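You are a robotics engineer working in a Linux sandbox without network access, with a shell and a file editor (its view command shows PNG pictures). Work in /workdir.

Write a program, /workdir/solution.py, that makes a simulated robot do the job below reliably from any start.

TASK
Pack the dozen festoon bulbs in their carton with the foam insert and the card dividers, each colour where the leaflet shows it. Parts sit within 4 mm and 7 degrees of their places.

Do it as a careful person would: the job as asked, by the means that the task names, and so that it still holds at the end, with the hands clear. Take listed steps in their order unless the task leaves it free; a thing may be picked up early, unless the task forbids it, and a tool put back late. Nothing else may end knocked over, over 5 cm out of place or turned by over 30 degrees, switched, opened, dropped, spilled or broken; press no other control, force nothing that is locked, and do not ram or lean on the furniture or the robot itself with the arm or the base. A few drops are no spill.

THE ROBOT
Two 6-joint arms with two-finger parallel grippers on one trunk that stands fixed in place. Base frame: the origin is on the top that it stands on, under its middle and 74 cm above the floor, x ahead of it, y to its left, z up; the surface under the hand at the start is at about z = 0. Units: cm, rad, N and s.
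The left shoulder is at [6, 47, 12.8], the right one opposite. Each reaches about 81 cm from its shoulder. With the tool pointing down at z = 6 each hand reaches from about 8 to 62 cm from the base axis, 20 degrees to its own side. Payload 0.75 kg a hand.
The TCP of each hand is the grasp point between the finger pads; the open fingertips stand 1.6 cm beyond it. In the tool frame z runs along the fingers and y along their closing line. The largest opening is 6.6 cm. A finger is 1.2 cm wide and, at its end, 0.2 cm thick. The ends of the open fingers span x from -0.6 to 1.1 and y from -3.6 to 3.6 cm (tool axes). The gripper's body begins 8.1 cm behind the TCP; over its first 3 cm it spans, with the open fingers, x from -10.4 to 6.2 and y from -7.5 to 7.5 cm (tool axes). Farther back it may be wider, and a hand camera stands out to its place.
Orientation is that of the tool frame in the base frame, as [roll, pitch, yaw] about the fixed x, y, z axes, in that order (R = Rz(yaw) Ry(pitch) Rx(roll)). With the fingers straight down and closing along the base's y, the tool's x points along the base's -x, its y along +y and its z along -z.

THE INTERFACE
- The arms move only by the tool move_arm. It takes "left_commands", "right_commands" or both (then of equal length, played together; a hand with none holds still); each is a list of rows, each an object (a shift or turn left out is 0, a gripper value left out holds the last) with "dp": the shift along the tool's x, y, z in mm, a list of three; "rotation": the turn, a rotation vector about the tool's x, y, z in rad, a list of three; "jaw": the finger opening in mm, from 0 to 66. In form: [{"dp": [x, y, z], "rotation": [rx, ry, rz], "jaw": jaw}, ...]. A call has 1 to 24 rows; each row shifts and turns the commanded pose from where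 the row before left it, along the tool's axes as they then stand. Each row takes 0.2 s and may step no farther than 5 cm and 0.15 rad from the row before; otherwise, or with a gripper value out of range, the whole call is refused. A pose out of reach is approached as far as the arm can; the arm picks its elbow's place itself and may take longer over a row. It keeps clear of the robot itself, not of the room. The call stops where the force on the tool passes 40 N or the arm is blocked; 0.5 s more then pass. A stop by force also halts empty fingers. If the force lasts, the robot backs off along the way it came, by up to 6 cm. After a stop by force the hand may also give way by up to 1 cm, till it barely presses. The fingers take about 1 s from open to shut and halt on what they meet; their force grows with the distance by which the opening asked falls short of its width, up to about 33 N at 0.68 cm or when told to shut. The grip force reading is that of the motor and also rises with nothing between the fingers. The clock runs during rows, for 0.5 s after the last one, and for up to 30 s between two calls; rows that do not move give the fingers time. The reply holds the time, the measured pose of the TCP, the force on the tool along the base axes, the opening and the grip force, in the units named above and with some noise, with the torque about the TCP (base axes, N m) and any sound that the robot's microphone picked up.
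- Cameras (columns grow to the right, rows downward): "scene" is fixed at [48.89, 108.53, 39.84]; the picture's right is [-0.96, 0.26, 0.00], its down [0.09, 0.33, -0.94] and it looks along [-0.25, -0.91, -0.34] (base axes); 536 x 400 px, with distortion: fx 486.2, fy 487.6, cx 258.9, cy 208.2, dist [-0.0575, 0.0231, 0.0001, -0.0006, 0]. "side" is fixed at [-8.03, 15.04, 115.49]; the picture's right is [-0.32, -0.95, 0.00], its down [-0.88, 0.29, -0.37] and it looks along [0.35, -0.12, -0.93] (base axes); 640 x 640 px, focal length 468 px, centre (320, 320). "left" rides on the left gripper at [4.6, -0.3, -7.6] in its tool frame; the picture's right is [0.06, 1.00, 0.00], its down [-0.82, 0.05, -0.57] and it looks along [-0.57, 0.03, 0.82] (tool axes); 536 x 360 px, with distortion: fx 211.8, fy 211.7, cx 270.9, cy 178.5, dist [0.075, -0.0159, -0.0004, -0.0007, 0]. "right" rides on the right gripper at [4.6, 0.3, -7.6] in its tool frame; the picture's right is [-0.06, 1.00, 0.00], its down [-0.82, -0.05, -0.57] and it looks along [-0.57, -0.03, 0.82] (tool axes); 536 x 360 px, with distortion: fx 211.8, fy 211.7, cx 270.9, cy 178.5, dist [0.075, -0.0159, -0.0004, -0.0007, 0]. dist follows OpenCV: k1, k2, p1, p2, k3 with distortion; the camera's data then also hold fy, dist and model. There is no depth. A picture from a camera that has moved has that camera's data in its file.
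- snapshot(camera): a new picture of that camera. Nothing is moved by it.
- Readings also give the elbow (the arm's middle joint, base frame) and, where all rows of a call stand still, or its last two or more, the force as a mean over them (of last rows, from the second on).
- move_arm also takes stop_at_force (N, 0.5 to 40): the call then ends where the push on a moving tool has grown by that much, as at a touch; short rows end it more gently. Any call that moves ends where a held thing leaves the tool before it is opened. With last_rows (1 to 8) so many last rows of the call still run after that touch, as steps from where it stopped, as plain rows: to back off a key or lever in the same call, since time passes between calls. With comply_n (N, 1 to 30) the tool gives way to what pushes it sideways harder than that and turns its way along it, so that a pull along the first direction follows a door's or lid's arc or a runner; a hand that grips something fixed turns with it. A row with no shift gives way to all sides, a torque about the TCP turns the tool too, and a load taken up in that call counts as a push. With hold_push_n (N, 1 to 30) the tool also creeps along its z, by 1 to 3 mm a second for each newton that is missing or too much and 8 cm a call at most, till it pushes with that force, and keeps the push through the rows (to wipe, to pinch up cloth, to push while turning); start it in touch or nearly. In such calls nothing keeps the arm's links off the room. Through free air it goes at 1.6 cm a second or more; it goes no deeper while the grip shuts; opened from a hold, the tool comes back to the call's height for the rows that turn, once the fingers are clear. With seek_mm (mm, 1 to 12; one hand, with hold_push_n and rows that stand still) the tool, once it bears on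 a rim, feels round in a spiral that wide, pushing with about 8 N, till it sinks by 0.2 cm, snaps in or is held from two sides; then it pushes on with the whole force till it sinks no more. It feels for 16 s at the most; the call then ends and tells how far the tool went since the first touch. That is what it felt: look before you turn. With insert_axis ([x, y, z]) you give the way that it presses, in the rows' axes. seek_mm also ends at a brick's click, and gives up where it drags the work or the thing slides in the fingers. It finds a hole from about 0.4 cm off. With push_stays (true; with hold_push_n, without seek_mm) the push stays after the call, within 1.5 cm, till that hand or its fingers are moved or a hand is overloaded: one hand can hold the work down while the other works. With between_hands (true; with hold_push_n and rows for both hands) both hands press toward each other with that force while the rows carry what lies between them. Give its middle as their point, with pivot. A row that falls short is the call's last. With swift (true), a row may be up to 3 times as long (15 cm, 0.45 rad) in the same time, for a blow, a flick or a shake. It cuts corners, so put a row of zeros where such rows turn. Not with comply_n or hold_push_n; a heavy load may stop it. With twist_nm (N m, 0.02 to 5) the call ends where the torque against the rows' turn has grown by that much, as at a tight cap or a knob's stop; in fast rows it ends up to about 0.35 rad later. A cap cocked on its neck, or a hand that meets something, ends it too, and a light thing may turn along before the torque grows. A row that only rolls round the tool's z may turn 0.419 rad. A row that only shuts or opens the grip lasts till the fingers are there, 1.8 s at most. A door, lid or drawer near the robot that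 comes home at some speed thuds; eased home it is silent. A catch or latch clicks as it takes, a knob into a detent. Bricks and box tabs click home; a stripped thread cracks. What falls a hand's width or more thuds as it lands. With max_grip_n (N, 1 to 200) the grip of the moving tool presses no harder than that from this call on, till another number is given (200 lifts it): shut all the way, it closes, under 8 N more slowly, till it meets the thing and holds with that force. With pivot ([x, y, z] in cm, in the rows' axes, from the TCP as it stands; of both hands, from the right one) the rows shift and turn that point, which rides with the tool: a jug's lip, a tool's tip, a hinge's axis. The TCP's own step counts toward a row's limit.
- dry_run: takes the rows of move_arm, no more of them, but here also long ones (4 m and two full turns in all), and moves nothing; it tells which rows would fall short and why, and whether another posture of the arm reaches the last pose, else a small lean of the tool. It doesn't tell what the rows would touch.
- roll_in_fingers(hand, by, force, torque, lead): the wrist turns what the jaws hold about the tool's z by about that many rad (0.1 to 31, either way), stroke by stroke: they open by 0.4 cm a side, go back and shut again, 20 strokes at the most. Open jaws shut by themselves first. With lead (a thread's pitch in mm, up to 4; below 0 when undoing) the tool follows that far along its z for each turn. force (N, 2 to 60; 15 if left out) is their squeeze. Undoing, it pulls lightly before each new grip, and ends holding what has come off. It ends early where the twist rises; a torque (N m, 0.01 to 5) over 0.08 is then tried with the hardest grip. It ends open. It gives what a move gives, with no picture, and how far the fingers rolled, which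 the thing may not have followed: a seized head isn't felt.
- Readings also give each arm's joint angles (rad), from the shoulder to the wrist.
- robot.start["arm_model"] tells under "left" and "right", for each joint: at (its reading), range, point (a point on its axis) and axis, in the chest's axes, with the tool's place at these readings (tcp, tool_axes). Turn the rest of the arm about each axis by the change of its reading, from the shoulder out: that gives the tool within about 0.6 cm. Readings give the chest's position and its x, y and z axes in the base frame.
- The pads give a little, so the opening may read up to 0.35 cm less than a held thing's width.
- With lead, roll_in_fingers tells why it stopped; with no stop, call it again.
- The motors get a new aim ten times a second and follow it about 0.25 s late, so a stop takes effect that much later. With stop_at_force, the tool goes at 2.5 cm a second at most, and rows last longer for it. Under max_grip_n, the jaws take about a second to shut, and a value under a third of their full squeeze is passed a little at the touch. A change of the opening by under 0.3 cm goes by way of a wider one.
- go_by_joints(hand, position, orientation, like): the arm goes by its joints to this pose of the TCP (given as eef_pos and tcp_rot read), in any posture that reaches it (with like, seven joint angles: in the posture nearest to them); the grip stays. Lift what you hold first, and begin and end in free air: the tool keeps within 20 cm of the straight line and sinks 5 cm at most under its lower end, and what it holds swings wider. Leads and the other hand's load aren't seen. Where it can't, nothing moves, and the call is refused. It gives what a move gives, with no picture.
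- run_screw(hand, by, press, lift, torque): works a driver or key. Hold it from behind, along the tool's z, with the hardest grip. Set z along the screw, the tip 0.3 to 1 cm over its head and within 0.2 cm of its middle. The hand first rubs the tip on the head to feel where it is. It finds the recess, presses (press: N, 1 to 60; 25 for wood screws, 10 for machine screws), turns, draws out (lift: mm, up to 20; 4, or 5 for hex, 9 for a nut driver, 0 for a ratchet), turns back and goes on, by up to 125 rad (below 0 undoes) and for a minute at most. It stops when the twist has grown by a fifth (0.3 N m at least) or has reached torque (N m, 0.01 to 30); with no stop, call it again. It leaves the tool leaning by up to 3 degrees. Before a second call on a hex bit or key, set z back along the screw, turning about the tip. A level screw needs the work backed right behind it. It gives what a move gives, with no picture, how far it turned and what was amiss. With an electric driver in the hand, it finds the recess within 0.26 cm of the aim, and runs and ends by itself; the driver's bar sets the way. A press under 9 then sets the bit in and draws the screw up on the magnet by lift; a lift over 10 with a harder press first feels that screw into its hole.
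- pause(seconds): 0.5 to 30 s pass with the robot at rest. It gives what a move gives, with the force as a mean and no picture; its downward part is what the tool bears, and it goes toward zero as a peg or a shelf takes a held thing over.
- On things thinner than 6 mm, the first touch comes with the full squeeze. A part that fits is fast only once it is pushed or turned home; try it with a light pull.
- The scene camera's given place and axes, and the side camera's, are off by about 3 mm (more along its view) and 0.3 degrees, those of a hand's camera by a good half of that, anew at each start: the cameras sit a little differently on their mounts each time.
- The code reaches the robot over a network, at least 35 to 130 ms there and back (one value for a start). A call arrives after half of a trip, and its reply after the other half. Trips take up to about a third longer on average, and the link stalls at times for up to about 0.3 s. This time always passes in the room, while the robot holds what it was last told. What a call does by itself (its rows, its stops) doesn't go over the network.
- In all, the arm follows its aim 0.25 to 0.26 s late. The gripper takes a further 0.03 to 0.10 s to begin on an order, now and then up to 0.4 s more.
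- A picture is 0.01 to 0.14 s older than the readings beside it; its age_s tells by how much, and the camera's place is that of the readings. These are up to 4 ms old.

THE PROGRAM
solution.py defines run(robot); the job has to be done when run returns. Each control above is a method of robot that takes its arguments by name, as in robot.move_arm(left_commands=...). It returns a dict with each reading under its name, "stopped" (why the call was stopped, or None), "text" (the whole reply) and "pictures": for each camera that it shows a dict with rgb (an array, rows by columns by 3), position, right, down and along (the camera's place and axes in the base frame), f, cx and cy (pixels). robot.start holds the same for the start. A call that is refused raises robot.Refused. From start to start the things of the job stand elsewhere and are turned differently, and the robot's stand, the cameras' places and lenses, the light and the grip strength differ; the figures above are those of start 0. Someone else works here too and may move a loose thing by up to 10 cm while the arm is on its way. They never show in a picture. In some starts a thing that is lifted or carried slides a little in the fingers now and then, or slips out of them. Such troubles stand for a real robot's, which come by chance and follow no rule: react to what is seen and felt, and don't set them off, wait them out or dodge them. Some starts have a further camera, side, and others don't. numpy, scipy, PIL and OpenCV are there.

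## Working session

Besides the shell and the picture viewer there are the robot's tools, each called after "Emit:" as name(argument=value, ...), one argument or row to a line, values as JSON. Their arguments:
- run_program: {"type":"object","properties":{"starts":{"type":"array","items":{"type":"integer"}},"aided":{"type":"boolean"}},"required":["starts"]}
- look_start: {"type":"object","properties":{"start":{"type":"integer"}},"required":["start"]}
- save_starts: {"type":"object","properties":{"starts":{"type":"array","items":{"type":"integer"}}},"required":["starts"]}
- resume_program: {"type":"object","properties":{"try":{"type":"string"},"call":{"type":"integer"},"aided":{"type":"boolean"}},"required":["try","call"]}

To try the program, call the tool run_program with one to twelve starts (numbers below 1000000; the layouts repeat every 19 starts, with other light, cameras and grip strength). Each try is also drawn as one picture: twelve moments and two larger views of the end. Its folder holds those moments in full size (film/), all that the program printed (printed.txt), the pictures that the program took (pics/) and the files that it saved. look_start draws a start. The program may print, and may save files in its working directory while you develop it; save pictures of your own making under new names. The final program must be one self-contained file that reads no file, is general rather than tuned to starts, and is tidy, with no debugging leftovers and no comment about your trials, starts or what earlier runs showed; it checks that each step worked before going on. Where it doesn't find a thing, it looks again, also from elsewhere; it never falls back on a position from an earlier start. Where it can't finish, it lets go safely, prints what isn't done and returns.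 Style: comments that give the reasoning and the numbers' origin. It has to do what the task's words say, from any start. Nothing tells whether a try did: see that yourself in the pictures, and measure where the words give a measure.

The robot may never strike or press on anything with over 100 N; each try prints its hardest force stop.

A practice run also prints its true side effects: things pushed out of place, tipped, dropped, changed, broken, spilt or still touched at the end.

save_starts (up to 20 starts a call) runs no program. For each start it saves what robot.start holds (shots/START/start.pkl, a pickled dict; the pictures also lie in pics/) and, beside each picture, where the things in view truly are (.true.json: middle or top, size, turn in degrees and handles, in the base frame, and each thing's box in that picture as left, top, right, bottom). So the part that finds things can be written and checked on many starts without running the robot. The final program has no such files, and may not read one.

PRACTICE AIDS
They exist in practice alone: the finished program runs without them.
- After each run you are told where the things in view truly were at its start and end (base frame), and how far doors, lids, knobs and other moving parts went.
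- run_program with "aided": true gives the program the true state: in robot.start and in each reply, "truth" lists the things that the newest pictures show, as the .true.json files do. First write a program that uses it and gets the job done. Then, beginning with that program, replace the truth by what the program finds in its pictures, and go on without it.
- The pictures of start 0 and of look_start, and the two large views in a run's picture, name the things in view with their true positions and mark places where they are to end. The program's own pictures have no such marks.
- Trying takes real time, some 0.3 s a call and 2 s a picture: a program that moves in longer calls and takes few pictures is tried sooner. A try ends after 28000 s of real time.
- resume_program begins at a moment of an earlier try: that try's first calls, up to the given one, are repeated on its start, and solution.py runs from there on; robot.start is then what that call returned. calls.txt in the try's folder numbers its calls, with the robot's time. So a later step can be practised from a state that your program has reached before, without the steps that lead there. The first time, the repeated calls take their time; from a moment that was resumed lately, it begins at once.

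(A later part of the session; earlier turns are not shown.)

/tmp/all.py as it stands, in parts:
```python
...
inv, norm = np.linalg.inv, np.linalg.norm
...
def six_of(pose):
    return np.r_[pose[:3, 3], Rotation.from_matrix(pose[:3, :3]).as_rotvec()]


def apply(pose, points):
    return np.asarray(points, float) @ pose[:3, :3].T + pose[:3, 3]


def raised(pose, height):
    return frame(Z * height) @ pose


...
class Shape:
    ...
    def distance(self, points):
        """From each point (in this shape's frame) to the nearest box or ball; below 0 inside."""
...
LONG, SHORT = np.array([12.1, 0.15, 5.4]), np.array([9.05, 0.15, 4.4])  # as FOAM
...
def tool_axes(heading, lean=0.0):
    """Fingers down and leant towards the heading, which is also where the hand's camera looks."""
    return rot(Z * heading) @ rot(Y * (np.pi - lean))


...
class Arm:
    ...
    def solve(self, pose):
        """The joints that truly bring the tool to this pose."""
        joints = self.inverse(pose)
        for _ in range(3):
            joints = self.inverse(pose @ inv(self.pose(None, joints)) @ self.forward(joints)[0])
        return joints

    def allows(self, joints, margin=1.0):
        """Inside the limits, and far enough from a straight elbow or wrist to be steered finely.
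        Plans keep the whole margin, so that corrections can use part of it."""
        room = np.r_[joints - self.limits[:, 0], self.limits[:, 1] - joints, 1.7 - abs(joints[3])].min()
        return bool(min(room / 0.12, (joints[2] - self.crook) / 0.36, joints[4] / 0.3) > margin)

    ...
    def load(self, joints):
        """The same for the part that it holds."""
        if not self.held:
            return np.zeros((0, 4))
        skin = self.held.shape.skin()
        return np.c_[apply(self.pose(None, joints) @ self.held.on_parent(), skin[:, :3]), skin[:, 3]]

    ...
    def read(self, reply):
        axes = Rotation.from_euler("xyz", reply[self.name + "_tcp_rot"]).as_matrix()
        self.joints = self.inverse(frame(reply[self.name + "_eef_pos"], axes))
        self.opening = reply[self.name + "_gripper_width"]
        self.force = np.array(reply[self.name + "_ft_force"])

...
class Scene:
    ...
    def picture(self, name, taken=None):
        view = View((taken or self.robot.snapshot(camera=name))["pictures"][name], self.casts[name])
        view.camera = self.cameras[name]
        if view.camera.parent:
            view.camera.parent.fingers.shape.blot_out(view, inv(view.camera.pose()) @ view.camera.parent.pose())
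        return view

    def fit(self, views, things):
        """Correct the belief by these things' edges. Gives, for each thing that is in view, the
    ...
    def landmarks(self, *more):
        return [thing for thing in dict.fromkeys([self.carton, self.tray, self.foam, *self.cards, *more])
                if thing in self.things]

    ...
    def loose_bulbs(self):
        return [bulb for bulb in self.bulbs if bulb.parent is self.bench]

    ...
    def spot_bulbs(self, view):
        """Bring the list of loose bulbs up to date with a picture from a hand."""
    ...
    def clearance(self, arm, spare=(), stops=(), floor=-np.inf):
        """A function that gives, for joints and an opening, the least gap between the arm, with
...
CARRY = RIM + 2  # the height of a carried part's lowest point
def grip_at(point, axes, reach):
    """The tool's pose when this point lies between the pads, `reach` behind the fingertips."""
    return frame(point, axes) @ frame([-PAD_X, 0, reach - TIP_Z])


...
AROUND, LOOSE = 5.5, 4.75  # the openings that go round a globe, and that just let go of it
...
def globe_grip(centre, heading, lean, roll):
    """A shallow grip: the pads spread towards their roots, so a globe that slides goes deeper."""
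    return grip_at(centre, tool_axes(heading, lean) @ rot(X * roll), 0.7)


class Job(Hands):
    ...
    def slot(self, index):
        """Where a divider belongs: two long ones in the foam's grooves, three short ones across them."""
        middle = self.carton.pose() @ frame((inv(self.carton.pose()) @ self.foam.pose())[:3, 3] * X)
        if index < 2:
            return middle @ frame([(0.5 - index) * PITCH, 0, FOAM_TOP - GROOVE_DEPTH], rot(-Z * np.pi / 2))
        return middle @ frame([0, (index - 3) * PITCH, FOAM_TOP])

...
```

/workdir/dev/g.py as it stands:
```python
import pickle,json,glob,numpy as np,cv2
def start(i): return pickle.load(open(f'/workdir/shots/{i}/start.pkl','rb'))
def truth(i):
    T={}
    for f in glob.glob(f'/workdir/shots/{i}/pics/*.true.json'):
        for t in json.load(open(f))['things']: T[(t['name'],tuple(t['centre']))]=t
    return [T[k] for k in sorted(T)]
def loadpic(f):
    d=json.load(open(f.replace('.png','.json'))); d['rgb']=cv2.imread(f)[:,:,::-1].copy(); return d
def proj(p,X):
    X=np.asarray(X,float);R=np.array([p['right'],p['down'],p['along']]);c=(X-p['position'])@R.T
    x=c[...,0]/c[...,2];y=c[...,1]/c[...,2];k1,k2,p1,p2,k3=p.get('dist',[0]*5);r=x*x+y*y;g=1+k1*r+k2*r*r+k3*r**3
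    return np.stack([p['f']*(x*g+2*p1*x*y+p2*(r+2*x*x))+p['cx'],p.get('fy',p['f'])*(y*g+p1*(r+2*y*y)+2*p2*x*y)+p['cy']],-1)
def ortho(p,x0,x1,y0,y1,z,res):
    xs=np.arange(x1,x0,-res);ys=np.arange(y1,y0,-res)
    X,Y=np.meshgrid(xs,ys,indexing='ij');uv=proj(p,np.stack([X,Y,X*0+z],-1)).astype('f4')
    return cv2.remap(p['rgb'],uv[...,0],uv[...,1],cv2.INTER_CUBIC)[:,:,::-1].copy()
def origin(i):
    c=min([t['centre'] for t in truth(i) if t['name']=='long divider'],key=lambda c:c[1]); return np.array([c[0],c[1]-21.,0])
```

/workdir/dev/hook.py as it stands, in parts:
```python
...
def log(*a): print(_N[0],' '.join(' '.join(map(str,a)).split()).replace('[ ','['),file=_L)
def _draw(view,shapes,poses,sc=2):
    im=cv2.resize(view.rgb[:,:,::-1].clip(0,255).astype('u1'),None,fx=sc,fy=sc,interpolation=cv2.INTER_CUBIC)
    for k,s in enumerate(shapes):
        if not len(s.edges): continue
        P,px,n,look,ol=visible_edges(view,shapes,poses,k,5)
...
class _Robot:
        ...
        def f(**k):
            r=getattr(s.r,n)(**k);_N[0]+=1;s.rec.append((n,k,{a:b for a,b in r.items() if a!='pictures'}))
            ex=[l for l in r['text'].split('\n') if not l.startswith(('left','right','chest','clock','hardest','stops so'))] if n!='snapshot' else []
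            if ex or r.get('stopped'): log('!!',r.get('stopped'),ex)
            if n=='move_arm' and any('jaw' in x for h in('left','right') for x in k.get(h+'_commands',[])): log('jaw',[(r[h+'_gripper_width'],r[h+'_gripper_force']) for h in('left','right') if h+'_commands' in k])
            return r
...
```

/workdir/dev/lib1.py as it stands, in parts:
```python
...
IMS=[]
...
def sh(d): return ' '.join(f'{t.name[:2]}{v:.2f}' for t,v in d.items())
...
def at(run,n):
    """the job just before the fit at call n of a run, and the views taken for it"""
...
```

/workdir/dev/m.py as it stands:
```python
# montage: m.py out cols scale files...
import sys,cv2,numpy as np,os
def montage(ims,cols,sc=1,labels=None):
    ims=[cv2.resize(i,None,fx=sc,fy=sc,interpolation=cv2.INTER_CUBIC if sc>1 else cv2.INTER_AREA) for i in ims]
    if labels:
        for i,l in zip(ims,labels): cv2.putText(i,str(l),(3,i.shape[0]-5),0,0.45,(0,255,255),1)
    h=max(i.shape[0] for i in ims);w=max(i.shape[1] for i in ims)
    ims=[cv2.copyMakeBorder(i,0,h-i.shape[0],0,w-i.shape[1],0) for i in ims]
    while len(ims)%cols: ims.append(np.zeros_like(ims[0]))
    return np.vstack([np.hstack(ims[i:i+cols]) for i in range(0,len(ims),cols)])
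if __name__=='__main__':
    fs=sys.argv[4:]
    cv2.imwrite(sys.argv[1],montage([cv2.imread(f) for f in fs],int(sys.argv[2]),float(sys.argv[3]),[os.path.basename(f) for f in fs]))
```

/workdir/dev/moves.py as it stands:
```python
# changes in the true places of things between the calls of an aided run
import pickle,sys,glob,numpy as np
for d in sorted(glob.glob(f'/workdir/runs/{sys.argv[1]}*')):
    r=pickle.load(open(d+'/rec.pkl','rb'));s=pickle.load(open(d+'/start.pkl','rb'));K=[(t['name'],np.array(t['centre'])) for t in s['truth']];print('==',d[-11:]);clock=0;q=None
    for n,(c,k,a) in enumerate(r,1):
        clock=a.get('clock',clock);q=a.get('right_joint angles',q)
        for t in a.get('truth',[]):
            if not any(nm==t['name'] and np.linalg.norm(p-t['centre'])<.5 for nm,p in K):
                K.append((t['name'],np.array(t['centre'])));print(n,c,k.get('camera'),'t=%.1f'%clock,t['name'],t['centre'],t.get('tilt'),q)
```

```bash
cd /workdir; python3 dev/moves.py 020_start55 | grep -v "move_arm" | cut -c1-80 | head -30;  python3 dev/moves.py 020_start55 | awk '$1>700' | cut -c1-80 | tail -12; grep -n "TROUBLE in take_bulb" runs/020_start55/log.txt | cut -c1-120 | tail -18 | head -6; sed -n 866,884p runs/020_start55/log.txt | cut -c1-170
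```

```text
== 020_start55
11 snapshot side t=35.1 yellow festoon bulb [17.6, -38.6, 2.0] 79 [0.613, 0.393,
11 snapshot side t=35.1 blue festoon bulb [12.4, -26.1, 2.6] 97 [0.613, 0.393, 0
12 snapshot scene t=35.1 yellow festoon bulb [18.4, -39.9, 1.9] 79 [0.613, 0.393
12 snapshot scene t=35.1 blue festoon bulb [13.1, -27.3, 1.9] 79 [0.613, 0.393, 
34 snapshot right t=86.9 blue festoon bulb [49.5, -11.5, 3.9] 0 [0.475, -0.38, 0
145 snapshot right t=227.7 long divider [32.7, -2.0, 4.6] 0 [1.306, -0.49, 0.0, 
733 snapshot left t=1156.3 blue festoon bulb [51.3, -1.6, 1.9] 79 [1.005, 0.876,
729 move_arm None t=1154.7 yellow festoon bulb [29.8, 7.1, 6.7] 0 [1.005, 0.874,
731 move_arm None t=1156.3 yellow festoon bulb [29.8, 7.1, 6.1] 0 [1.005, 0.876,
733 snapshot left t=1156.3 blue festoon bulb [51.3, -1.6, 1.9] 79 [1.005, 0.876,
734 move_arm None t=1161.0 yellow festoon bulb [29.8, 7.1, 4.3] 0 [1.005, 0.878,
958 move_arm None t=1845.8 green festoon bulb [33.9, -50.7, 7.7] 1 [-0.106, -0.2
959 move_arm None t=1848.0 green festoon bulb [33.9, -50.6, 14.8] 1 [-0.103, -0.
960 move_arm None t=1853.8 green festoon bulb [36.6, -33.3, 17.9] 7 [0.403, -0.0
961 move_arm None t=1858.8 green festoon bulb [30.0, -11.2, 14.4] 3 [0.904, 0.29
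964 move_arm None t=1862.7 green festoon bulb [30.0, -11.0, 7.4] 3 [0.902, 0.34,
969 move_arm None t=1868.6 green festoon bulb [29.9, -11.1, 6.7] 3 [0.902, 0.347
971 move_arm None t=1870.2 green festoon bulb [29.8, -11.1, 5.9] 2 [0.902, 0.353
974 move_arm None t=1875.8 green festoon bulb [29.7, -11.3, 4.3] 0 [0.901, 0.349
1397:882 TROUBLE in take_bulb the red bulb is out of reach
1408:890 TROUBLE in take_bulb the red bulb is out of reach
1419:898 TROUBLE in take_bulb the red bulb is out of reach
1427:898 TROUBLE in take_bulb the blue bulb is out of reach
1462:919 TROUBLE in take_bulb the blue bulb is out of reach
1473:921 TROUBLE in take_bulb the blue bulb is out of reach
517 > take right blue bulb 5.5 3.0 t=1215
517 > travel right t=1215
519 mv right 29 dq [-0.48 9.05 0.74 -6.55 5.04 -6.56] dp [0.03 -0.17 -0.56] F [13.7 10.2 4.5] w 6.61
520 FIT ri ca71 tr100 lo88 lo86 sh92 sh83 sh76 bl100 fo62 | right 15.01 -10.49 16.94 / -169.3 8.7 -34.6 d[0.12 -0.05 0. ] 0.3 | blue 13.52 -9.57 5.59 / -0.0 0.0 -0.4 d[0.
521 mv right 8 dq [2.68 -4.62 14.41 -0.31 -5.19 0.21] dp [-0.18 0.05 -0.16] F [-7.5 -5.4 -1.3] w 6.61
521 steer 1 miss [-0.17 0.05 -0.16] max 0.25 F [-7.5 -5.4 -1.3]
522 jaw [(5.51, 0.0)]
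523 FIT ri ca73 tr100 lo76 lo72 sh98 sh94 sh67 bl0 | right 14.15 -10.03 10.32 / -178.4 11.0 -35.7 d[-0.05 -0.04 -0.02] 0.1 | blue 13.52 -9.57 5.59 / -0.0 0.0 -0.4 d[-0. -
523 TROUBLE in take the blue bulb is not where it was
523 TROUBLE in take_bulb the blue bulb is not where it was
523 TROUBLE in pack_bulb the blue bulb is not where it was
523 > recover t=1234
523 > rise left t=1234
524 jaw [(6.0, 0.0)]
524 > rise right t=1236
525 mv right 6 dq [-1.46 -7.21 16.11 -1.56 -5.35 0.6 ] dp [-0.04 -0.16 -0.08] F [13.6 11.2 3. ] w 6.0
526 mv right 1 dq [-1.56 -11.91 17.84 -1.19 -7.8 0.02] dp [-0.03 -0.15 0.13] F [8.6 7.2 2.3] w 6.0
527 jaw [(6.61, 0.0)]
527 > pack_bulb t=1238
```

```bash
cd /workdir; python3 dev/m.py /tmp/a.png 2 0.75 runs/020_start55/o0520_right.jpg runs/020_start55/o0523_right.jpg; python3 - <<'E'
import pickle
r=pickle.load(open('/workdir/runs/020_start55/rec.pkl','rb'))
for n in range(515,560):
    c,k,a=r[n-1]
    b=[(t['centre'],t['tilt']) for t in a.get('truth',[]) if 'blue' in t['name'] and t['centre'][0]>46 and t['centre'][1]>-20]
    if b: print(n,c,k.get('camera'),a.get('clock'),b)
E
```

```text
515 move_arm None 776.6 [([49.5, -11.5, 3.9], 0)]
```

View /tmp/a.png

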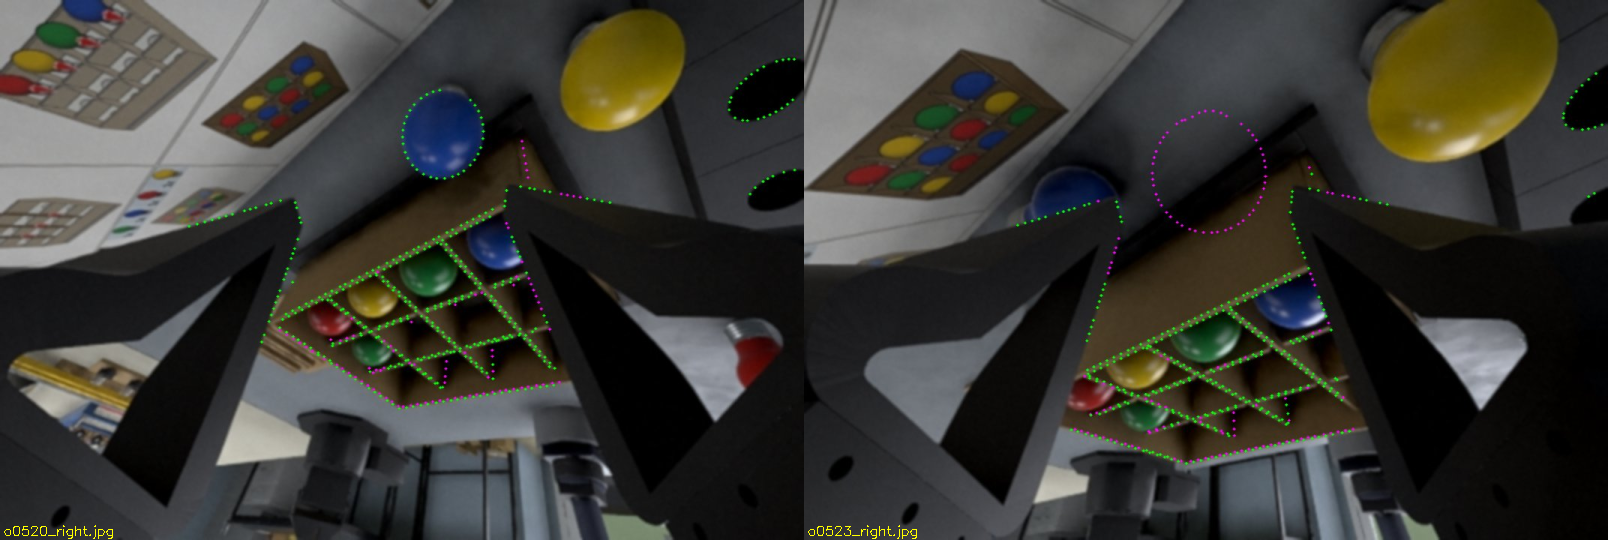

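```bash
cd /workdir
sed -n 1420,1475p runs/020_start55/log.txt | grep -v "mv right" | cut -c1-110 | tail -14; cat > /tmp/t.py <<'E'
exec(open('/workdir/dev/lib1.py').read())
J,V=at('020_start55',921)
J.fit(V[-1:],J.landmarks());J.spot_bulbs(V[-1])
for b in J.loose_bulbs(): print(b.name,b.pose()[:3,3],b.pose()[:3,2])
print(six_of(J.leaflet.pose()),J.carton.pose()[:3,3])
arm=J.right
b=[b for b in J.loose_bulbs() if 'blue' in b.name][0]
gap=J.clearance(arm,(b,arm.other));P=b.pose();out=[]
for h in np.arange(24)*np.pi/12:
  for lean in np.arange(-.9,.91,.15):
    for roll in (0,-.15,.15,-.3,.3,-.45,.45):
      pose=globe_grip(P[:3,3],h,lean,roll);cap=-P[:3,2]@pose[:3,:3]
      if abs(cap[1])<.55 and cap[2]>-.3:
        q=arm.solve(pose)
        if arm.allows(q): out.append((gap(q,AROUND),h,lean,roll,pose))
out.sort(key=lambda o:-o[0])
for o in out[:6]:
    balls=arm.balls(arm.solve(o[4]),AROUND)
    print(np.round(o[:4],2),{t.name:round(float((t.shape.distance(apply(inv(t.pose()),balls[:,:3]))-balls[:,3]).min()),2) for t in (J.carton,J.leaflet,J.bench)})
E
OMP_NUM_THREADS=1 python3 /tmp/t.py
```

```text
919 TROUBLE in take_bulb the blue bulb is out of reach
919 TROUBLE in pack_bulb the blue bulb is out of reach
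919 > recover t=2484
919 > rise left t=2484
919 > rise right t=2484
919 > pack_bulb t=2484
919 > survey t=2484
919 > travel left t=2484
920 mv left 1 dq [1.23 -3.36 0.13 -0.11 1.15 6.82] dp [-0.05 0.05 0.1 ] F [7.4 -1. 1.5] w 6.61
921 FIT ri ca99 tr100 sh100 sh91 fo0 | right 8.17 -4.81 22.04 / -179.8 20.4 -180.0 d[0. -0. -0.01] 0.1
921 > take_bulb t=2494
921 TROUBLE in take_bulb the blue bulb is out of reach
921 TROUBLE in pack_bulb the blue bulb is out of reach
921 > recover t=2508
green bulb [ 34.277 -50.568   5.65 ] [-0.  0.  1.]
red bulb [ 19.873 -50.798   2.25 ] [ 0.043 -0.981  0.191]
blue bulb [51.026 -3.078  2.25 ] [-0.128 -0.973  0.191]
[53.688 -4.398  1.011  0.    -1.039  0.002] [35.959 -1.927  0.   ]
[-0.11  0.52  0.3  -0.45] {'carton': 0.03, 'leaflet': -0.11, 'bench': 0.3}
[-0.22  1.57  0.45  0.  ] {'carton': -0.06, 'leaflet': -0.22, 'bench': 1.43}
[-0.22  0.79  0.3  -0.3 ] {'carton': 0.06, 'leaflet': -0.22, 'bench': 0.66}
[-0.22  4.71 -0.45  0.  ] {'carton': -0.06, 'leaflet': -0.22, 'bench': 1.43}
[-0.25  1.31  0.45 -0.15] {'carton': -0.14, 'leaflet': -0.25, 'bench': 1.04}
[-0.25  4.45 -0.45  0.15] {'carton': -0.15, 'leaflet': -0.25, 'bench': 1.04}
```

```bash
cd /workdir; sed -n 1243,1276p runs/020_start55/log.txt | cut -c1-230 | grep -v TROUBLE | sed 's/ca[0-9]* tr[0-9]*.* re/re/' ; python3 - <<'E'
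import pickle
r=pickle.load(open('/workdir/runs/020_start55/rec.pkl','rb'))
for n in range(700,780):
    c,k,a=r[n-1]
    b=[(t['centre'],t['tilt']) for t in a.get('truth',[]) if 'red' in t['name'] and t['centre'][1]<-30]
    if b: print(n,c,k.get('camera'),a.get('clock'),b)
E
ls runs/020_start55/o07[45]*
```

```text
739 > survey t=1826
739 > take_bulb t=1826
741 !! None ['every row is in reach']
741 > watch right 1.0 t=1852
741 > travel left t=1852
742 mv left 8 dq [-0.9 4.8 -5.64 15.27 1.05 -15.68] dp [0.16 -0.08 0.07] F [3.4 -6. 2.2] w 6.61
742 > take right red bulb 5.5 3.0 t=1854
742 > travel right t=1854
746 mv right 86 dq [0.48 9.16 10.06 -22.93 -5.28 -4.84] dp [-0.07 -0.46 -0.35] F [6.2 2.7 -0.7] w 6.55
747 > recover t=1867
747 > rise left t=1867
747 > rise right t=1867
748 mv right 1 dq [1.25 3.34 8.55 -8.56 -4.53 -3.21] dp [-0.1 -0.16 -0.24] F [0.4 -0.6 -3.8] w 6.55
748 > pack_bulb t=1868
748 > survey t=1868
748 > take_bulb t=1868
753 !! None ['every row is in reach']
758 !! None ['every row is in reach']
758 > watch right 1.0 t=1925
758 > take right red bulb 5.5 3.0 t=1925
758 > travel right t=1925
762 mv right 81 dq [4.83 5.67 -2.95 -12.02 -0.97 2.25] dp [0.08 -0.17 -0.05] F [5.7 0. 0.2] w 6.55
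763 FIT ri re90 | right -12.18 -49.28 12.36 / 163.4 17.6 -60.5 d[0. 0.01 0.02] 0.0 | red b -16.54 -48.58 2.00 / 0.1 78.9 -88.5 d[-0.19 0.14 -0.25] 0.8
764 mv right 8 dq [1.97 11.9 0.9 -8.94 -0.59 14.37] dp [-0.12 -0.12 -0.2 ] F [0.7 0.4 4.1] w 6.55
765 mv right 1 dq [0.86 2.71 0.27 -7.92 -0.22 5.57] dp [-0.05 -0.13 -0.05] F [-2.4 1. 1.6] w 6.55
765 steer 2 miss [-0.07 -0.14 -0.03] max 0.17 F [-2.4 1. 1.6]
766 jaw [(5.45, 0.0)]
767 FIT ri re91 | right -14.74 -48.82 6.40 / 163.1 17.4 -64.0 d[0. -0. -0.] 0.0 | red b -16.57 -48.55 1.98 / 0.1 78.0 -87.8 d[-0.02 0.03 -0.01] 1.2
700 move_arm None 1100.2 [([19.6, -49.2, 1.9], 79)]
701 move_arm None 1102.5 [([19.6, -49.2, 1.9], 79)]
702 move_arm None 1104.5 [([19.6, -49.2, 1.9], 79)]
703 move_arm None 1105.9 [([19.6, -49.2, 1.9], 79)]
704 move_arm None 1109.7 [([19.6, -49.2, 1.9], 79)]
705 move_arm None 1113.7 [([19.6, -49.2, 1.9], 79)]
706 snapshot right None [([19.6, -49.2, 1.9], 79)]
707 move_arm None 1117.6 [([19.6, -49.2, 1.9], 79)]
708 move_arm None 1118.5 [([19.6, -49.2, 1.9], 79)]
709 move_arm None 1119.8 [([19.6, -49.2, 1.9], 79)]
710 snapshot right None [([19.6, -49.2, 1.9], 79)]
711 move_arm None 1122.6 [([19.6, -49.2, 1.9], 79)]
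712 move_arm None 1123.4 [([19.6, -49.2, 1.9], 79)]
713 snapshot right None [([19.6, -49.2, 1.9], 79)]
714 move_arm None 1125.3 [([19.6, -49.2, 1.9], 79)]
715 move_arm None 1127.2 [([19.6, -49.2, 1.9], 79)]
716 snapshot right None [([19.6, -49.2, 1.9], 79)]
717 move_arm None 1130.4 [([19.6, -49.2, 1.9], 79)]
718 move_arm None 1132.7 [([19.6, -49.2, 1.9], 79)]
719 move_arm None 1138.6 [([19.6, -49.2, 1.9], 79)]
720 move_arm None 1140.2 [([19.6, -49.2, 1.9], 79)]
721 snapshot right None [([19.6, -49.2, 1.9], 79)]
722 snapshot left None [([19.6, -49.2, 1.9], 79)]
723 move_arm None 1147.1 [([19.6, -49.2, 1.9], 79)]
724 move_arm None 1148.0 [([19.6, -49.2, 1.9], 79)]
725 snapshot right None [([19.6, -49.2, 1.9], 79)]
726 snapshot left None [([19.6, -49.2, 1.9], 79)]
727 move_arm None 1152.9 [([19.6, -49.2, 1.9], 79)]
728 move_arm None 1153.8 [([19.6, -49.2, 1.9], 79)]
729 move_arm None 1154.7 [([19.6, -49.2, 1.9], 79)]
730 move_arm None 1155.5 [([19.6, -49.2, 1.9], 79)]
731 move_arm None 1156.3 [([19.6, -49.2, 1.9], 79)]
732 snapshot right None [([19.6, -49.2, 1.9], 79)]
733 snapshot left None [([19.6, -49.2, 1.9], 79)]
734 move_arm None 1161.0 [([19.6, -49.2, 1.9], 79)]
735 move_arm None 1163.3 [([19.6, -49.2, 1.9], 79)]
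736 move_arm None 1164.3 [([19.6, -49.2, 1.9], 79)]
737 move_arm None 1165.7 [([19.6, -49.2, 1.9], 79)]
738 snapshot left None [([19.6, -49.2, 1.9], 79)]
739 snapshot right None [([19.6, -49.2, 1.9], 79)]
740 dry_run None None [([19.6, -49.2, 1.9], 79)]
741 dry_run None None [([19.6, -49.2, 1.9], 79)]
742 move_arm None 1177.0 [([19.6, -49.2, 1.9], 79)]
743 move_arm None 1183.0 [([19.6, -49.2, 1.9], 79)]
744 move_arm None 1188.3 [([19.6, -49.2, 1.9], 79)]
745 move_arm None 1193.8 [([19.6, -49.2, 1.9], 79)]
746 move_arm None 1197.4 [([19.6, -49.2, 1.9], 79)]
747 snapshot right None [([19.6, -49.2, 1.9], 79)]
748 move_arm None 1198.5 [([19.6, -49.2, 1.9], 79)]
749 dry_run None None [([19.6, -49.2, 1.9], 79)]
750 dry_run None None [([19.6, -49.2, 1.9], 79)]
751 dry_run None None [([19.6, -49.2, 1.9], 79)]
752 dry_run None None [([19.6, -49.2, 1.9], 79)]
753 dry_run None None [([19.6, -49.2, 1.9], 79)]
754 dry_run None None [([19.6, -49.2, 1.9], 79)]
755 dry_run None None [([19.6, -49.2, 1.9], 79)]
756 dry_run None None [([19.6, -49.2, 1.9], 79)]
757 dry_run None None [([19.6, -49.2, 1.9], 79)]
758 dry_run None None [([19.6, -49.2, 1.9], 79)]
759 move_arm None 1221.2 [([19.6, -49.2, 1.9], 79)]
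760 move_arm None 1226.7 [([19.6, -49.2, 1.9], 79)]
761 move_arm None 1232.1 [([19.6, -49.2, 1.9], 79)]
762 move_arm None 1234.7 [([19.6, -49.2, 1.9], 79)]
763 snapshot right None [([19.6, -49.2, 1.9], 79)]
764 move_arm None 1237.6 [([19.6, -49.2, 1.9], 79)]
765 move_arm None 1238.4 [([19.6, -49.2, 1.9], 79)]
766 move_arm None 1239.8 [([19.6, -49.2, 1.9], 79)]
767 snapshot right None [([19.6, -49.2, 1.9], 79)]
768 move_arm None 1241.3 [([19.6, -49.2, 1.9], 79)]
769 move_arm None 1242.7 [([19.6, -49.2, 1.9], 79)]
770 move_arm None 1245.0 [([19.6, -49.2, 1.9], 79)]
771 move_arm None 1247.4 [([19.6, -49.2, 1.9], 79)]
772 move_arm None 1248.8 [([19.6, -49.2, 1.9], 79)]
773 dry_run None None [([19.6, -49.2, 1.9], 79)]
774 dry_run None None [([19.6, -49.2, 1.9], 79)]
775 dry_run None None [([19.6, -49.2, 1.9], 79)]
776 dry_run None None [([19.6, -49.2, 1.9], 79)]
777 dry_run None None [([19.6, -49.2, 1.9], 79)]
778 dry_run None None [([19.6, -49.2, 1.9], 79)]
779 move_arm None 1271.4 [([19.6, -49.2, 1.9], 79)]ls: cannot access 'runs/020_start55/o07[45]*': No such file or directory
```

```bash
cd /workdir
for d in runs/01[6-9]* runs/020*; do n=$(grep -c "> take right short" $d/log.txt 2>/dev/null); b=$(grep " bench " $d/log.txt | tail -1 | cut -d' ' -f3,4); echo -n "$(basename $d|sed s/start//):$b:$n  "; done; echo; grep -n "> take_card 2" runs/020_start56/log.txt; cat dev/sim.py | head -30
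```

```text
016_0::  017_14::  018_14:[35.73 -2.08:0  018_15:[36.22 -6.88:0  018_16:[36.19 -1.79:0  018_17:[35.91 -2.23:0  019_28:[36.15 -2.05:1  019_29:[35.96 -1.83:1  019_30:[31.21 3.07:0  019_31:[35.94 3.08:0  019_33:[35.71 -1.88:1  019_34:[35.91 -6.93:2  019_35:[36.08 -1.93:1  019_36:[35.81 -2.08:0  019_40:[36.17 3.2:0  019_43:[35.91 -2.31:1  019_46:[35.89 -7.1:2  019_51:[36.01 -2.1:1  020_38:[30.99 3.3:0  020_49:[30.94 3.33:0  020_50:[35.78 3.:0  020_52:[35.78 -1.94:1  020_53:[35.9 -6.97:2  020_54:[36.06 -2.02:1  020_55:[35.98 -1.99:1  020_56:[35.95 -1.84:7  020_59:[36.19 3.18:0  020_62:[35.96 -1.83:1  020_65:[35.81 -7.1:2  020_70:[35.65 -1.89:1  
244:140 > take_card 2 t=364
319:185 > take_card 2 t=454
588:338 > take_card 2 t=896
612:348 > take_card 2 t=907
639:360 > take_card 2 t=918
663:370 > take_card 2 t=928
687:380 > take_card 2 t=937
711:390 > take_card 2 t=948
# kinematic dry run: no pictures after the start, perfect moves; tests planning only
import lib1
from lib1 import *
class Dry(Fake):
    def __init__(s,i):
        s.start=start(i);s.r={k:v for k,v in s.start.items()};s.n=0;s.rows=0
        s.T={h:frame(s.r[h+'_eef_pos'],Rotation.from_euler('xyz',s.r[h+'_tcp_rot']).as_matrix()) for h in('left','right')}
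    def snapshot(s,camera): return s.start
    def dry_run(s,**k):
        (h,rows),=k.items();h=h.split('_')[0];T=s.T[h];P=[];s.dry=getattr(s,'dry',0)+1
        for row in rows: T=T@frame(np.array(row['dp'])/10,rot(row['rotation']));P.append(T)
        return {'text':'ok' if min(map(getattr(s.J,h).berth,P[-5:]))>10.9 else 'fall short'}
    def move_arm(s,**k):
        s.n+=1
        for h in s.T:
            for row in k.get(h+'_commands',[]):
                dp,ro=np.array(row.get('dp',[0,0,0]))/10,row.get('rotation',[0,0,0]);assert norm(dp)<5 and norm(ro)<.15
                s.T[h]=s.T[h]@frame(dp,rot(ro));s.rows+=1
                if 'jaw' in row: s.r[h+'_gripper_width']=row['jaw']/10 or s.width
            s.r[h+'_eef_pos']=s.T[h][:3,3];s.r[h+'_tcp_rot']=Rotation.from_matrix(s.T[h][:3,:3]).as_euler('xyz')
        return s.r
LY5,LY13=0,1.57
Arm.lag=lambda *a:0
def make(i):
    R=Dry(i);R.r['text']='';R.J=J=Job(R);V=[J.picture(n,R.start) for n in J.fixed+['left','right']]
    J.spot_bench(V);J.spot_foam(V[:-2])
    for v in V: J.fit([v],J.landmarks())
    J.spot_leaflet(V)
    J.find_foam=lambda:0;J.fit=lambda views,things:{t:1 for t in things};J.picture=lambda n,t=None:V[-1];J.spot_bulbs=lambda v:None
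    J.read_chart=lambda v:[0,1,2,3,2,3,0,1,1,0,3,2]grep: runs/016_start0/log.txt: No such file or directory
grep: runs/017_start14/log.txt: No such file or directory
```

```bash
cd /workdir; cat > /tmp/t.py <<'E'
exec(open('/workdir/dev/lib1.py').read())
import re
for run in ('020_start56','020_start52','020_start62','020_start70','020_start53','020_start65','019_start34'):
    L=open(f'/workdir/runs/{run}/log.txt').read();n=int(re.search(r'(\d+) > take_card 2',L)[1])
    J,V=at(run,n);arm=J.left;print(run,J.carton.pose()[:2,3],arm.shoulder)
    for index in (2,3):
      card=J.cards[index];gap=J.clearance(arm,(card,arm.other));s=''
      for x in (0,-4.9,-5.3):
        for lean in (.3,.45,.55):
            g=grip_at([x,0,SHORT[2]],tool_axes(0,lean),2.0);goal=J.slot(index)
            q=[arm.solve(raised(goal,h)@g) for h in (0,CARRY-goal[2,3])]
            s+=f' {x},{lean}:{gap(q[0],1.6):.2f}/{(q[1][2]-arm.crook)/.36:.2f}'
      if index==2 or J.carton.pose()[1,3]<-5: print(' ',index,s)
E
OMP_NUM_THREADS=1 python3 /tmp/t.py
```

```text
020_start56 [35.973 -1.936] [ 5.99 47.02 12.81]
  2  0,0.3:0.66/0.00 0,0.45:0.87/0.00 0,0.55:0.65/0.00 -4.9,0.3:0.54/0.00 -4.9,0.45:0.39/0.00 -4.9,0.55:0.12/0.74 -5.3,0.3:0.73/0.00 -5.3,0.45:0.18/0.00 -5.3,0.55:-0.19/0.80
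020_start52 [35.741 -1.974] [ 6.   47.   12.79]
  2  0,0.3:0.76/0.00 0,0.45:0.87/0.00 0,0.55:0.64/0.00 -4.9,0.3:0.55/0.00 -4.9,0.45:0.40/0.00 -4.9,0.55:0.11/0.78 -5.3,0.3:0.72/0.00 -5.3,0.45:0.16/0.00 -5.3,0.55:-0.21/0.84
020_start62 [35.95  -1.844] [ 6.   46.99 12.82]
  2  0,0.3:0.81/0.00 0,0.45:0.87/0.00 0,0.55:0.65/0.00 -4.9,0.3:0.54/0.00 -4.9,0.45:0.37/0.00 -4.9,0.55:0.01/0.81 -5.3,0.3:0.64/0.00 -5.3,0.45:0.09/0.15 -5.3,0.55:-0.29/0.87
020_start70 [35.635 -1.972] [ 6.01 47.01 12.8 ]
  2  0,0.3:0.76/0.00 0,0.45:0.86/0.00 0,0.55:0.64/0.00 -4.9,0.3:0.55/0.00 -4.9,0.45:0.40/0.00 -4.9,0.55:0.04/0.80 -5.3,0.3:0.67/0.00 -5.3,0.45:0.11/0.00 -5.3,0.55:-0.26/0.87
020_start53 [35.866 -7.038] [ 5.98 46.98 12.82]
  2  0,0.3:-0.11/0.00 0,0.45:-0.07/0.00 0,0.55:-0.06/0.00 -4.9,0.3:-0.36/0.00 -4.9,0.45:-0.46/0.00 -4.9,0.55:-0.55/0.00 -5.3,0.3:-0.55/0.00 -5.3,0.45:-0.70/0.00 -5.3,0.55:-0.83/0.00
  3  0,0.3:1.15/0.00 0,0.45:0.87/0.00 0,0.55:0.65/0.22 -4.9,0.3:0.54/0.00 -4.9,0.45:0.39/0.83 -4.9,0.55:0.12/1.20 -5.3,0.3:0.73/0.00 -5.3,0.45:0.17/0.89 -5.3,0.55:-0.20/1.24
020_start65 [35.706 -7.053] [ 5.99 47.   12.8 ]
  2  0,0.3:-0.11/0.00 0,0.45:-0.08/0.00 0,0.55:-0.06/0.00 -4.9,0.3:-0.24/0.00 -4.9,0.45:-0.35/0.00 -4.9,0.55:-0.46/0.00 -5.3,0.3:-0.45/0.00 -5.3,0.45:-0.60/0.00 -5.3,0.55:-0.75/0.00
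  3  0,0.3:1.17/0.00 0,0.45:0.88/0.00 0,0.55:0.65/0.60 -4.9,0.3:0.54/0.00 -4.9,0.45:0.39/0.99 -4.9,0.55:0.14/1.31 -5.3,0.3:0.75/0.00 -5.3,0.45:0.19/1.04 -5.3,0.55:-0.18/1.34
019_start34 [35.701 -7.087] [ 6.01 46.99 12.8 ]
  2  0,0.3:-0.11/0.00 0,0.45:-0.05/0.00 0,0.55:-0.08/0.00 -4.9,0.3:-0.28/0.00 -4.9,0.45:-0.37/0.00 -4.9,0.55:-0.45/0.00 -5.3,0.3:-0.50/0.00 -5.3,0.45:-0.63/0.00 -5.3,0.55:-0.76/0.00
  3  0,0.3:1.13/0.00 0,0.45:0.87/0.00 0,0.55:0.65/0.00 -4.9,0.3:0.54/0.00 -4.9,0.45:0.39/0.79 -4.9,0.55:0.23/1.17 -5.3,0.3:0.83/0.00 -5.3,0.45:0.27/0.85 -5.3,0.55:-0.10/1.21
```

```bash
cd /workdir; awk '$1>=194 && $1<=204' runs/020_start56/log.txt | cut -c1-200 | grep -v "TROUBLE" | head -32; python3 - <<'E'
import pickle
r=pickle.load(open('/workdir/runs/020_start56/rec.pkl','rb'))
for n in range(197,204):
    c,k,a=r[n-1]
    print(n,c,a.get('right_eef_pos'),[(t['name'][0],t['centre'],t['tilt']) for t in a.get('truth',[]) if ('divider' in t['name'] or 'foam' in t['name']) and t['centre'][1]<12])
E
```

```text
194 mv right 2 dq [0.24 4.3 1.5 -2.98 1.27 2.17] dp [0.01 -0.09 -0.29] F [0.6 2.9 3.3] w 1.57
195 mv right 1 dq [-0.48 4.27 0.94 -0.77 -1.38 -1.09] dp [0.03 -0.04 -0.27] F [1.2 2. 2.8] w 1.57
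196 mv right 1 dq [0.69 0.78 -4.06 -0.47 3.31 0.54] dp [-0.01 0.04 0.08] F [-1.5 -3.9 0.9] w 1.57
196 steer 3 miss [0.01 -0.02 0.12] max 0.12 F [-1.5 -3.9 0.9]
197 FIT ri ca59 lo50 lo100 sh100 fo59 | right 0.44 6.03 6.92 / 179.5 25.6 179.3 d[0.01 0.02 -0.02] 0.0
197 steer 0 miss [-0. -0.05 0.15] max 0.15 F [-1.5 -3.9 0.9]
198 jaw [(0.23, 20.2)]
199 FIT ri ca88 lo100 sh97 fo25 | short -0.01 6.00 2.96 / 0.4 0.1 -0.8 d[-0.02 -0.01 0.05] 0.2
199 > rise right t=481
200 mv right 7 dq [-1.59 -7.38 5.31 4.1 -7.6 -6.19] dp [0.03 0.04 0.25] F [-0.8 -0.9 -4.2] w 0.23
201 mv right 4 dq [-0.25 -11.98 9.8 2.7 -7.91 3.5 ] dp [-0.04 0. 0.38] F [-6.3 -14.3 -4.1] w 0.23
201 > travel right t=490
202 !! stopped in row 10 (right hand): the force on the tool passed its limit at 40 N (the readings are from after the stop); the commanded pose is now the measured one ['stopped in row 10 (right hand
202 > recover t=498
202 > rise left t=498
203 > rise right t=505
203 > pack_card 2 t=505
203 > travel right t=505
204 mv right 4 dq [-33.99 67.38 49.02 1.97 37.26 -17.61] dp [0.64 -2.43 -5.4 ] F [-1.9 18.9 33.3] w 0.79
197 snapshot None [('f', [35.9, -2.0, 1.7], 0), ('l', [32.9, -2.1, 4.6], 1), ('l', [39.0, -2.1, 4.6], 0), ('s', [35.9, 4.0, 5.1], 0)]
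198 move_arm [36.29, 3.68, 6.53] [('f', [35.9, -2.0, 1.7], 0), ('l', [32.9, -2.2, 4.6], 0), ('l', [39.0, -2.2, 4.6], 0), ('s', [35.9, 3.9, 5.1], 0)]
199 snapshot None [('f', [35.9, -2.0, 1.7], 0), ('l', [32.9, -2.2, 4.6], 0), ('l', [39.0, -2.2, 4.6], 0), ('s', [35.9, 3.9, 5.1], 0)]
200 move_arm [36.26, 3.68, 10.28] [('f', [35.9, -2.0, 1.7], 0), ('l', [32.8, -2.2, 4.6], 0), ('l', [38.8, -2.2, 8.1], 3), ('s', [35.9, 3.9, 8.9], 0)]
201 move_arm [36.34, 3.77, 14.1] [('f', [35.9, -2.0, 1.7], 0), ('l', [32.8, -2.2, 4.6], 0), ('l', [38.9, -2.2, 11.9], 2), ('s', [35.9, 3.9, 12.7], 1)]
202 move_arm [35.45, -5.96, 19.79] [('f', [35.8, -5.0, 9.5], 39), ('l', [32.6, -7.0, 11.7], 39), ('l', [38.4, -9.7, 15.4], 29), ('s', [35.3, -5.3, 18.3], 27)]
203 move_arm [35.43, -5.91, 19.82] [('f', [35.8, -5.1, 9.4], 39), ('l', [32.6, -6.9, 11.7], 39), ('l', [38.4, -9.6, 15.5], 29), ('s', [35.3, -5.3, 18.3], 27)]
```

```bash
cd /workdir; cat > /tmp/t.py <<'E'
exec(open('/workdir/dev/lib1.py').read())
J,V=at('020_start56',199)
rec=pickle.load(open('/workdir/runs/020_start56/rec.pkl','rb'))
print(sh(J.fit(V,J.landmarks())),[c.met for c in J.cards[:2]])
for a in J.arms: a.read(rec[199][2])
fs=sorted(glob.glob('/workdir/runs/021_start56/pics/*.png'));print([f[-14:] for f in fs])
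V=[J.picture(n,{'pictures':{n:loadpic([f for f in fs if n in f[-10:]][-1])}}) for n in('right','left')]
for W in (V,V[:1],V[1:]):
    keep=J.belief.mean.copy(),J.belief.cov.copy()
    DRAW=1.5*0+(2 if W is V else 0)
    print(sh(J.fit(W,J.landmarks())),[c.met for c in J.cards[:2]]);J.belief.mean,J.belief.cov=keep
cv2.imwrite('/tmp/a.png',cv2.resize(np.hstack(IMS[:2]),None,fx=.7,fy=.7,interpolation=cv2.INTER_AREA))
E
OMP_NUM_THREADS=1 python3 /tmp/t.py
```

```text
ca0.88 fo0.25 lo1.00 sh0.97 [np.int64(0), np.int64(114)]
['s/231_left.png', '/232_right.png']
ca0.84 tr0.38 fo0.82 lo0.15 lo0.90 sh0.76 [np.int64(8), np.int64(132)]
ca0.98 fo0.92 lo0.12 lo0.93 sh0.95 [np.int64(5), np.int64(111)]
ca0.80 tr0.38 fo0.64 lo0.21 lo0.77 sh0.66 [np.int64(3), np.int64(20)]
```

View /tmp/a.png

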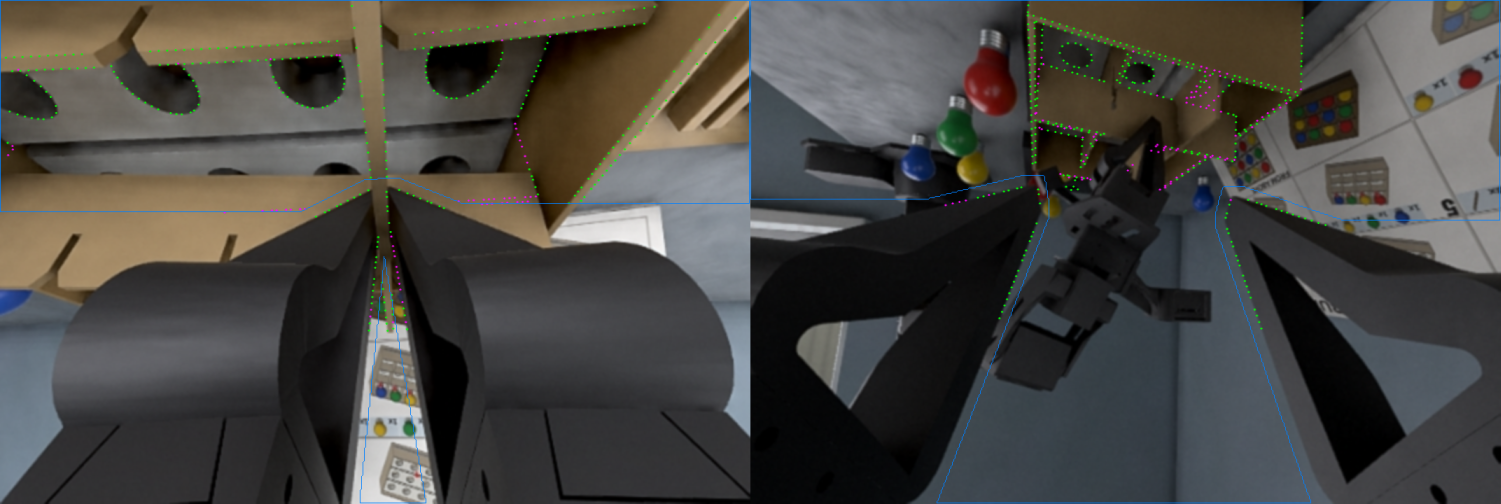

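```bash
cd /workdir; python3 - <<'E'
import glob,re,numpy as np
A=[];B=[]
for f in glob.glob('runs/019*/log.txt')+glob.glob('runs/020*/log.txt'):
    if '56' in f: continue
    on=0
    for l in open(f):
        if '> take right short' in l: on=1
        if '> let_go' in l: on=0
        m=re.findall(r' lo(\d+)',l.split('|')[0])
        if on and ' FIT ' in l and len(m)==2: (A if 'ri+le' in l else B).append([int(x) for x in m])
for X in(A,B): print(len(X),np.sort(X,0)[:8].T.tolist(),np.median(X,0))
E
grep -n "did not enter" runs/020_start49/log.txt | cut -c1-80; awk '/> pack_bulb/{n++} {if(0)print}' /dev/null
```

```text
109 [[16, 16, 18, 18, 20, 21, 22, 22], [16, 17, 24, 42, 42, 54, 54, 61]] [63. 80.]
37 [[11, 33, 38, 40, 45, 46, 47, 50], [63, 68, 69, 71, 72, 73, 73, 73]] [57. 83.]
797:487 TROUBLE in pack_bulb the green bulb did not enter its hole
835:511 TROUBLE in pack_bulb the green bulb did not enter its hole
873:535 TROUBLE in pack_bulb the green bulb did not enter its hole
1200:730 TROUBLE in pack_bulb the yellow bulb did not enter its hole
1234:750 TROUBLE in pack_bulb the yellow bulb did not enter its hole
1273:775 TROUBLE in pack_bulb the yellow bulb did not enter its hole
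1311:800 TROUBLE in pack_bulb the yellow bulb did not enter its hole
```

```bash
cd /workdir; sed -n 762,800p runs/020_start49/log.txt | cut -c1-170 | sed 's/dq \[[^]]*\] //' | grep -v "> \(rise\|travel\)"; python3 - <<'E'
import pickle,re
r=pickle.load(open('/workdir/runs/020_start49/rec.pkl','rb'))
for n in [*range(476,489),509,510,511,533,534,535,728,729,730,748,749,774,799]:
    c,k,a=r[n-1]
    if c=='move_arm': print(n,[(t['name'][0],t['centre'],t['tilt']) for t in a.get('truth',[]) if ('bulb' in t['name'] and t['centre'][2]>4.5 or 'foam' in t['name'])])
E
```

```text
462 mv right 7 dp [0.04 0.1 0.18] F [-1.2 -0.1 -4.6] w 4.37
463 mv right 7 dp [0.02 0.31 0.14] F [-1.2 0.5 -5.3] w 4.37
466 mv right 50 dp [-0.56 0.12 0.51] F [-4.4 -9.9 -2.1] w 4.33
468 FIT ri+le ca71 tr70 lo56 lo55 sh46 sh73 sh65 fo73 gr65 | green 0.67 9.07 15.49 / -7.0 2.9 -168.9 d[0. 0.13 -0.16] 0.6
468 FIT ri+le ca71 tr70 lo56 lo55 sh46 sh73 sh65 fo73 gr67 | green 0.67 9.06 15.48 / -6.3 1.0 -168.7 d[-0. 0.11 -0.17] 1.6
468 TRACK green bulb 0.67 0.03 0.00 0.03 / -0.1 -0.2 0.0 proud 9.57
468 > hold right 3.2 0.25 t=1105
469 mv right 7 dp [-0.3 -0.05 0.16] F [-4. -10.3 -2. ] w 4.33
470 mv right 1 dp [-0.07 -0.19 -1.32] F [-5.3 -11.8 -1.6] w 4.33
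471 mv right 1 dp [-0.12 -0.27 -1.13] F [-2.9 -6.8 -1.3] w 4.33
472 mv right 1 dp [-0.26 -0.22 0.29] F [6.4 15.2 1.6] w 4.33
473 mv right 1 dp [-0.21 -0.41 -2.19] F [-4. -10.3 -2.2] w 4.33
474 mv right 2 dp [-0.14 -0.35 -0.78] F [5.1 15.3 1.6] w 4.33
474 steer 6 miss [-0.16 -0.45 -0.78] max 0.91 F [5.1 15.3 1.6]
476 FIT ri+le ca72 tr70 lo76 lo60 sh50 sh63 sh79 fo62 gr70 | green 0.18 9.34 9.85 / -3.4 -1.1 -168.7 d[0.01 -0.02 -0.08] 0.3
476 FIT ri+le ca72 tr70 lo75 lo60 sh50 sh63 sh78 fo62 gr79 | green 0.16 9.33 9.83 / -2.3 -3.4 -168.5 d[-0. -0.02 -0.1 ] 2.5
476 SLID green bulb 0.79 0.01 -0.01 0.02 / -0.7 2.2 0.1 proud 3.86
476 > hold right 2.8 0.08 t=1123
477 mv right 1 dp [-0.11 -0.3 -1.19] F [5.8 14.5 1.6] w 4.33
478 mv right 1 dp [-0.1 -0.22 -0.67] F [-5.8 -16.5 -4. ] w 4.33
479 mv right 1 dp [-0.03 -0.29 -0.72] F [-2.4 -7.9 -1.8] w 4.33
480 mv right 1 dp [-0.02 -0.28 -0.84] F [0.3 3. 1.3] w 4.33
481 mv right 1 dp [-0.04 -0.28 -0.83] F [0.6 3.7 0.5] w 4.33
482 mv right 1 dp [-0.29 -0.23 -0.76] F [3.9 10.5 2.9] w 4.33
482 steer 6 miss [-0.39 -0.31 -0.75] max 0.90 F [3.9 10.5 2.9]
482 > sink right t=1130
483 mv right 1 dp [0.01 -0.16 -0.39] F [-0.3 -1.4 -4.3] w 4.33
484 mv right 1 dp [-0.14 -0.26 -0.86] F [3. 10.3 2.5] w 4.33
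485 mv right 1 dp [-0.12 -0.27 -1.24] F [-2.5 -6. -1. ] w 4.33
485 BLOCKED
487 FIT ri+le ca70 tr76 lo74 lo60 sh53 sh59 sh77 fo60 gr72 | green 0.50 9.73 10.48 / -4.6 0.6 -168.6 d[0.05 0.06 -0.03] 0.5
487 FIT ri+le ca70 tr78 lo74 lo60 sh53 sh59 sh77 fo60 gr72 | green 0.50 9.73 10.48 / -4.6 0.7 -168.7 d[0.05 0.06 -0.03] 0.5
487 TRACK green bulb 0.72 0.01 -0.01 -0.01 / 0.0 -0.4 -0.0 proud 4.51
487 TROUBLE in pack_bulb the green bulb did not enter its hole
487 > recover t=1143
477 [('f', [30.8, 3.0, 1.7], 0), ('g', [30.8, 11.7, 8.2], 5)]
478 [('f', [30.8, 3.0, 1.7], 0), ('g', [31.0, 12.3, 7.8], 4)]
479 [('f', [30.8, 3.0, 1.7], 0), ('g', [31.0, 12.4, 8.0], 4)]
480 [('f', [30.8, 3.0, 1.7], 0), ('g', [31.0, 12.4, 8.0], 5)]
481 [('f', [30.8, 3.0, 1.7], 0), ('g', [31.0, 12.4, 8.0], 5)]
482 [('f', [30.8, 3.0, 1.7], 0), ('g', [31.3, 12.3, 7.9], 4)]
483 [('f', [30.8, 3.0, 1.7], 0), ('g', [31.2, 12.5, 7.8], 5)]
484 [('f', [30.8, 3.0, 1.7], 0), ('g', [31.3, 12.5, 7.8], 5)]
485 [('f', [30.8, 3.0, 1.7], 0), ('g', [31.4, 12.8, 8.9], 6)]
488 [('f', [30.8, 3.0, 1.7], 0), ('g', [31.4, 12.8, 8.9], 6)]
509 [('f', [30.8, 3.0, 1.7], 0), ('g', [31.4, 13.0, 9.6], 7)]
533 [('f', [30.8, 3.0, 1.7], 0), ('g', [31.1, 13.0, 9.0], 6)]
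728 [('f', [30.8, 3.0, 1.7], 0), ('y', [25.1, 12.8, 8.5], 2)]
748 [('f', [30.8, 3.0, 1.7], 0), ('y', [25.2, 13.2, 8.5], 3)]
```

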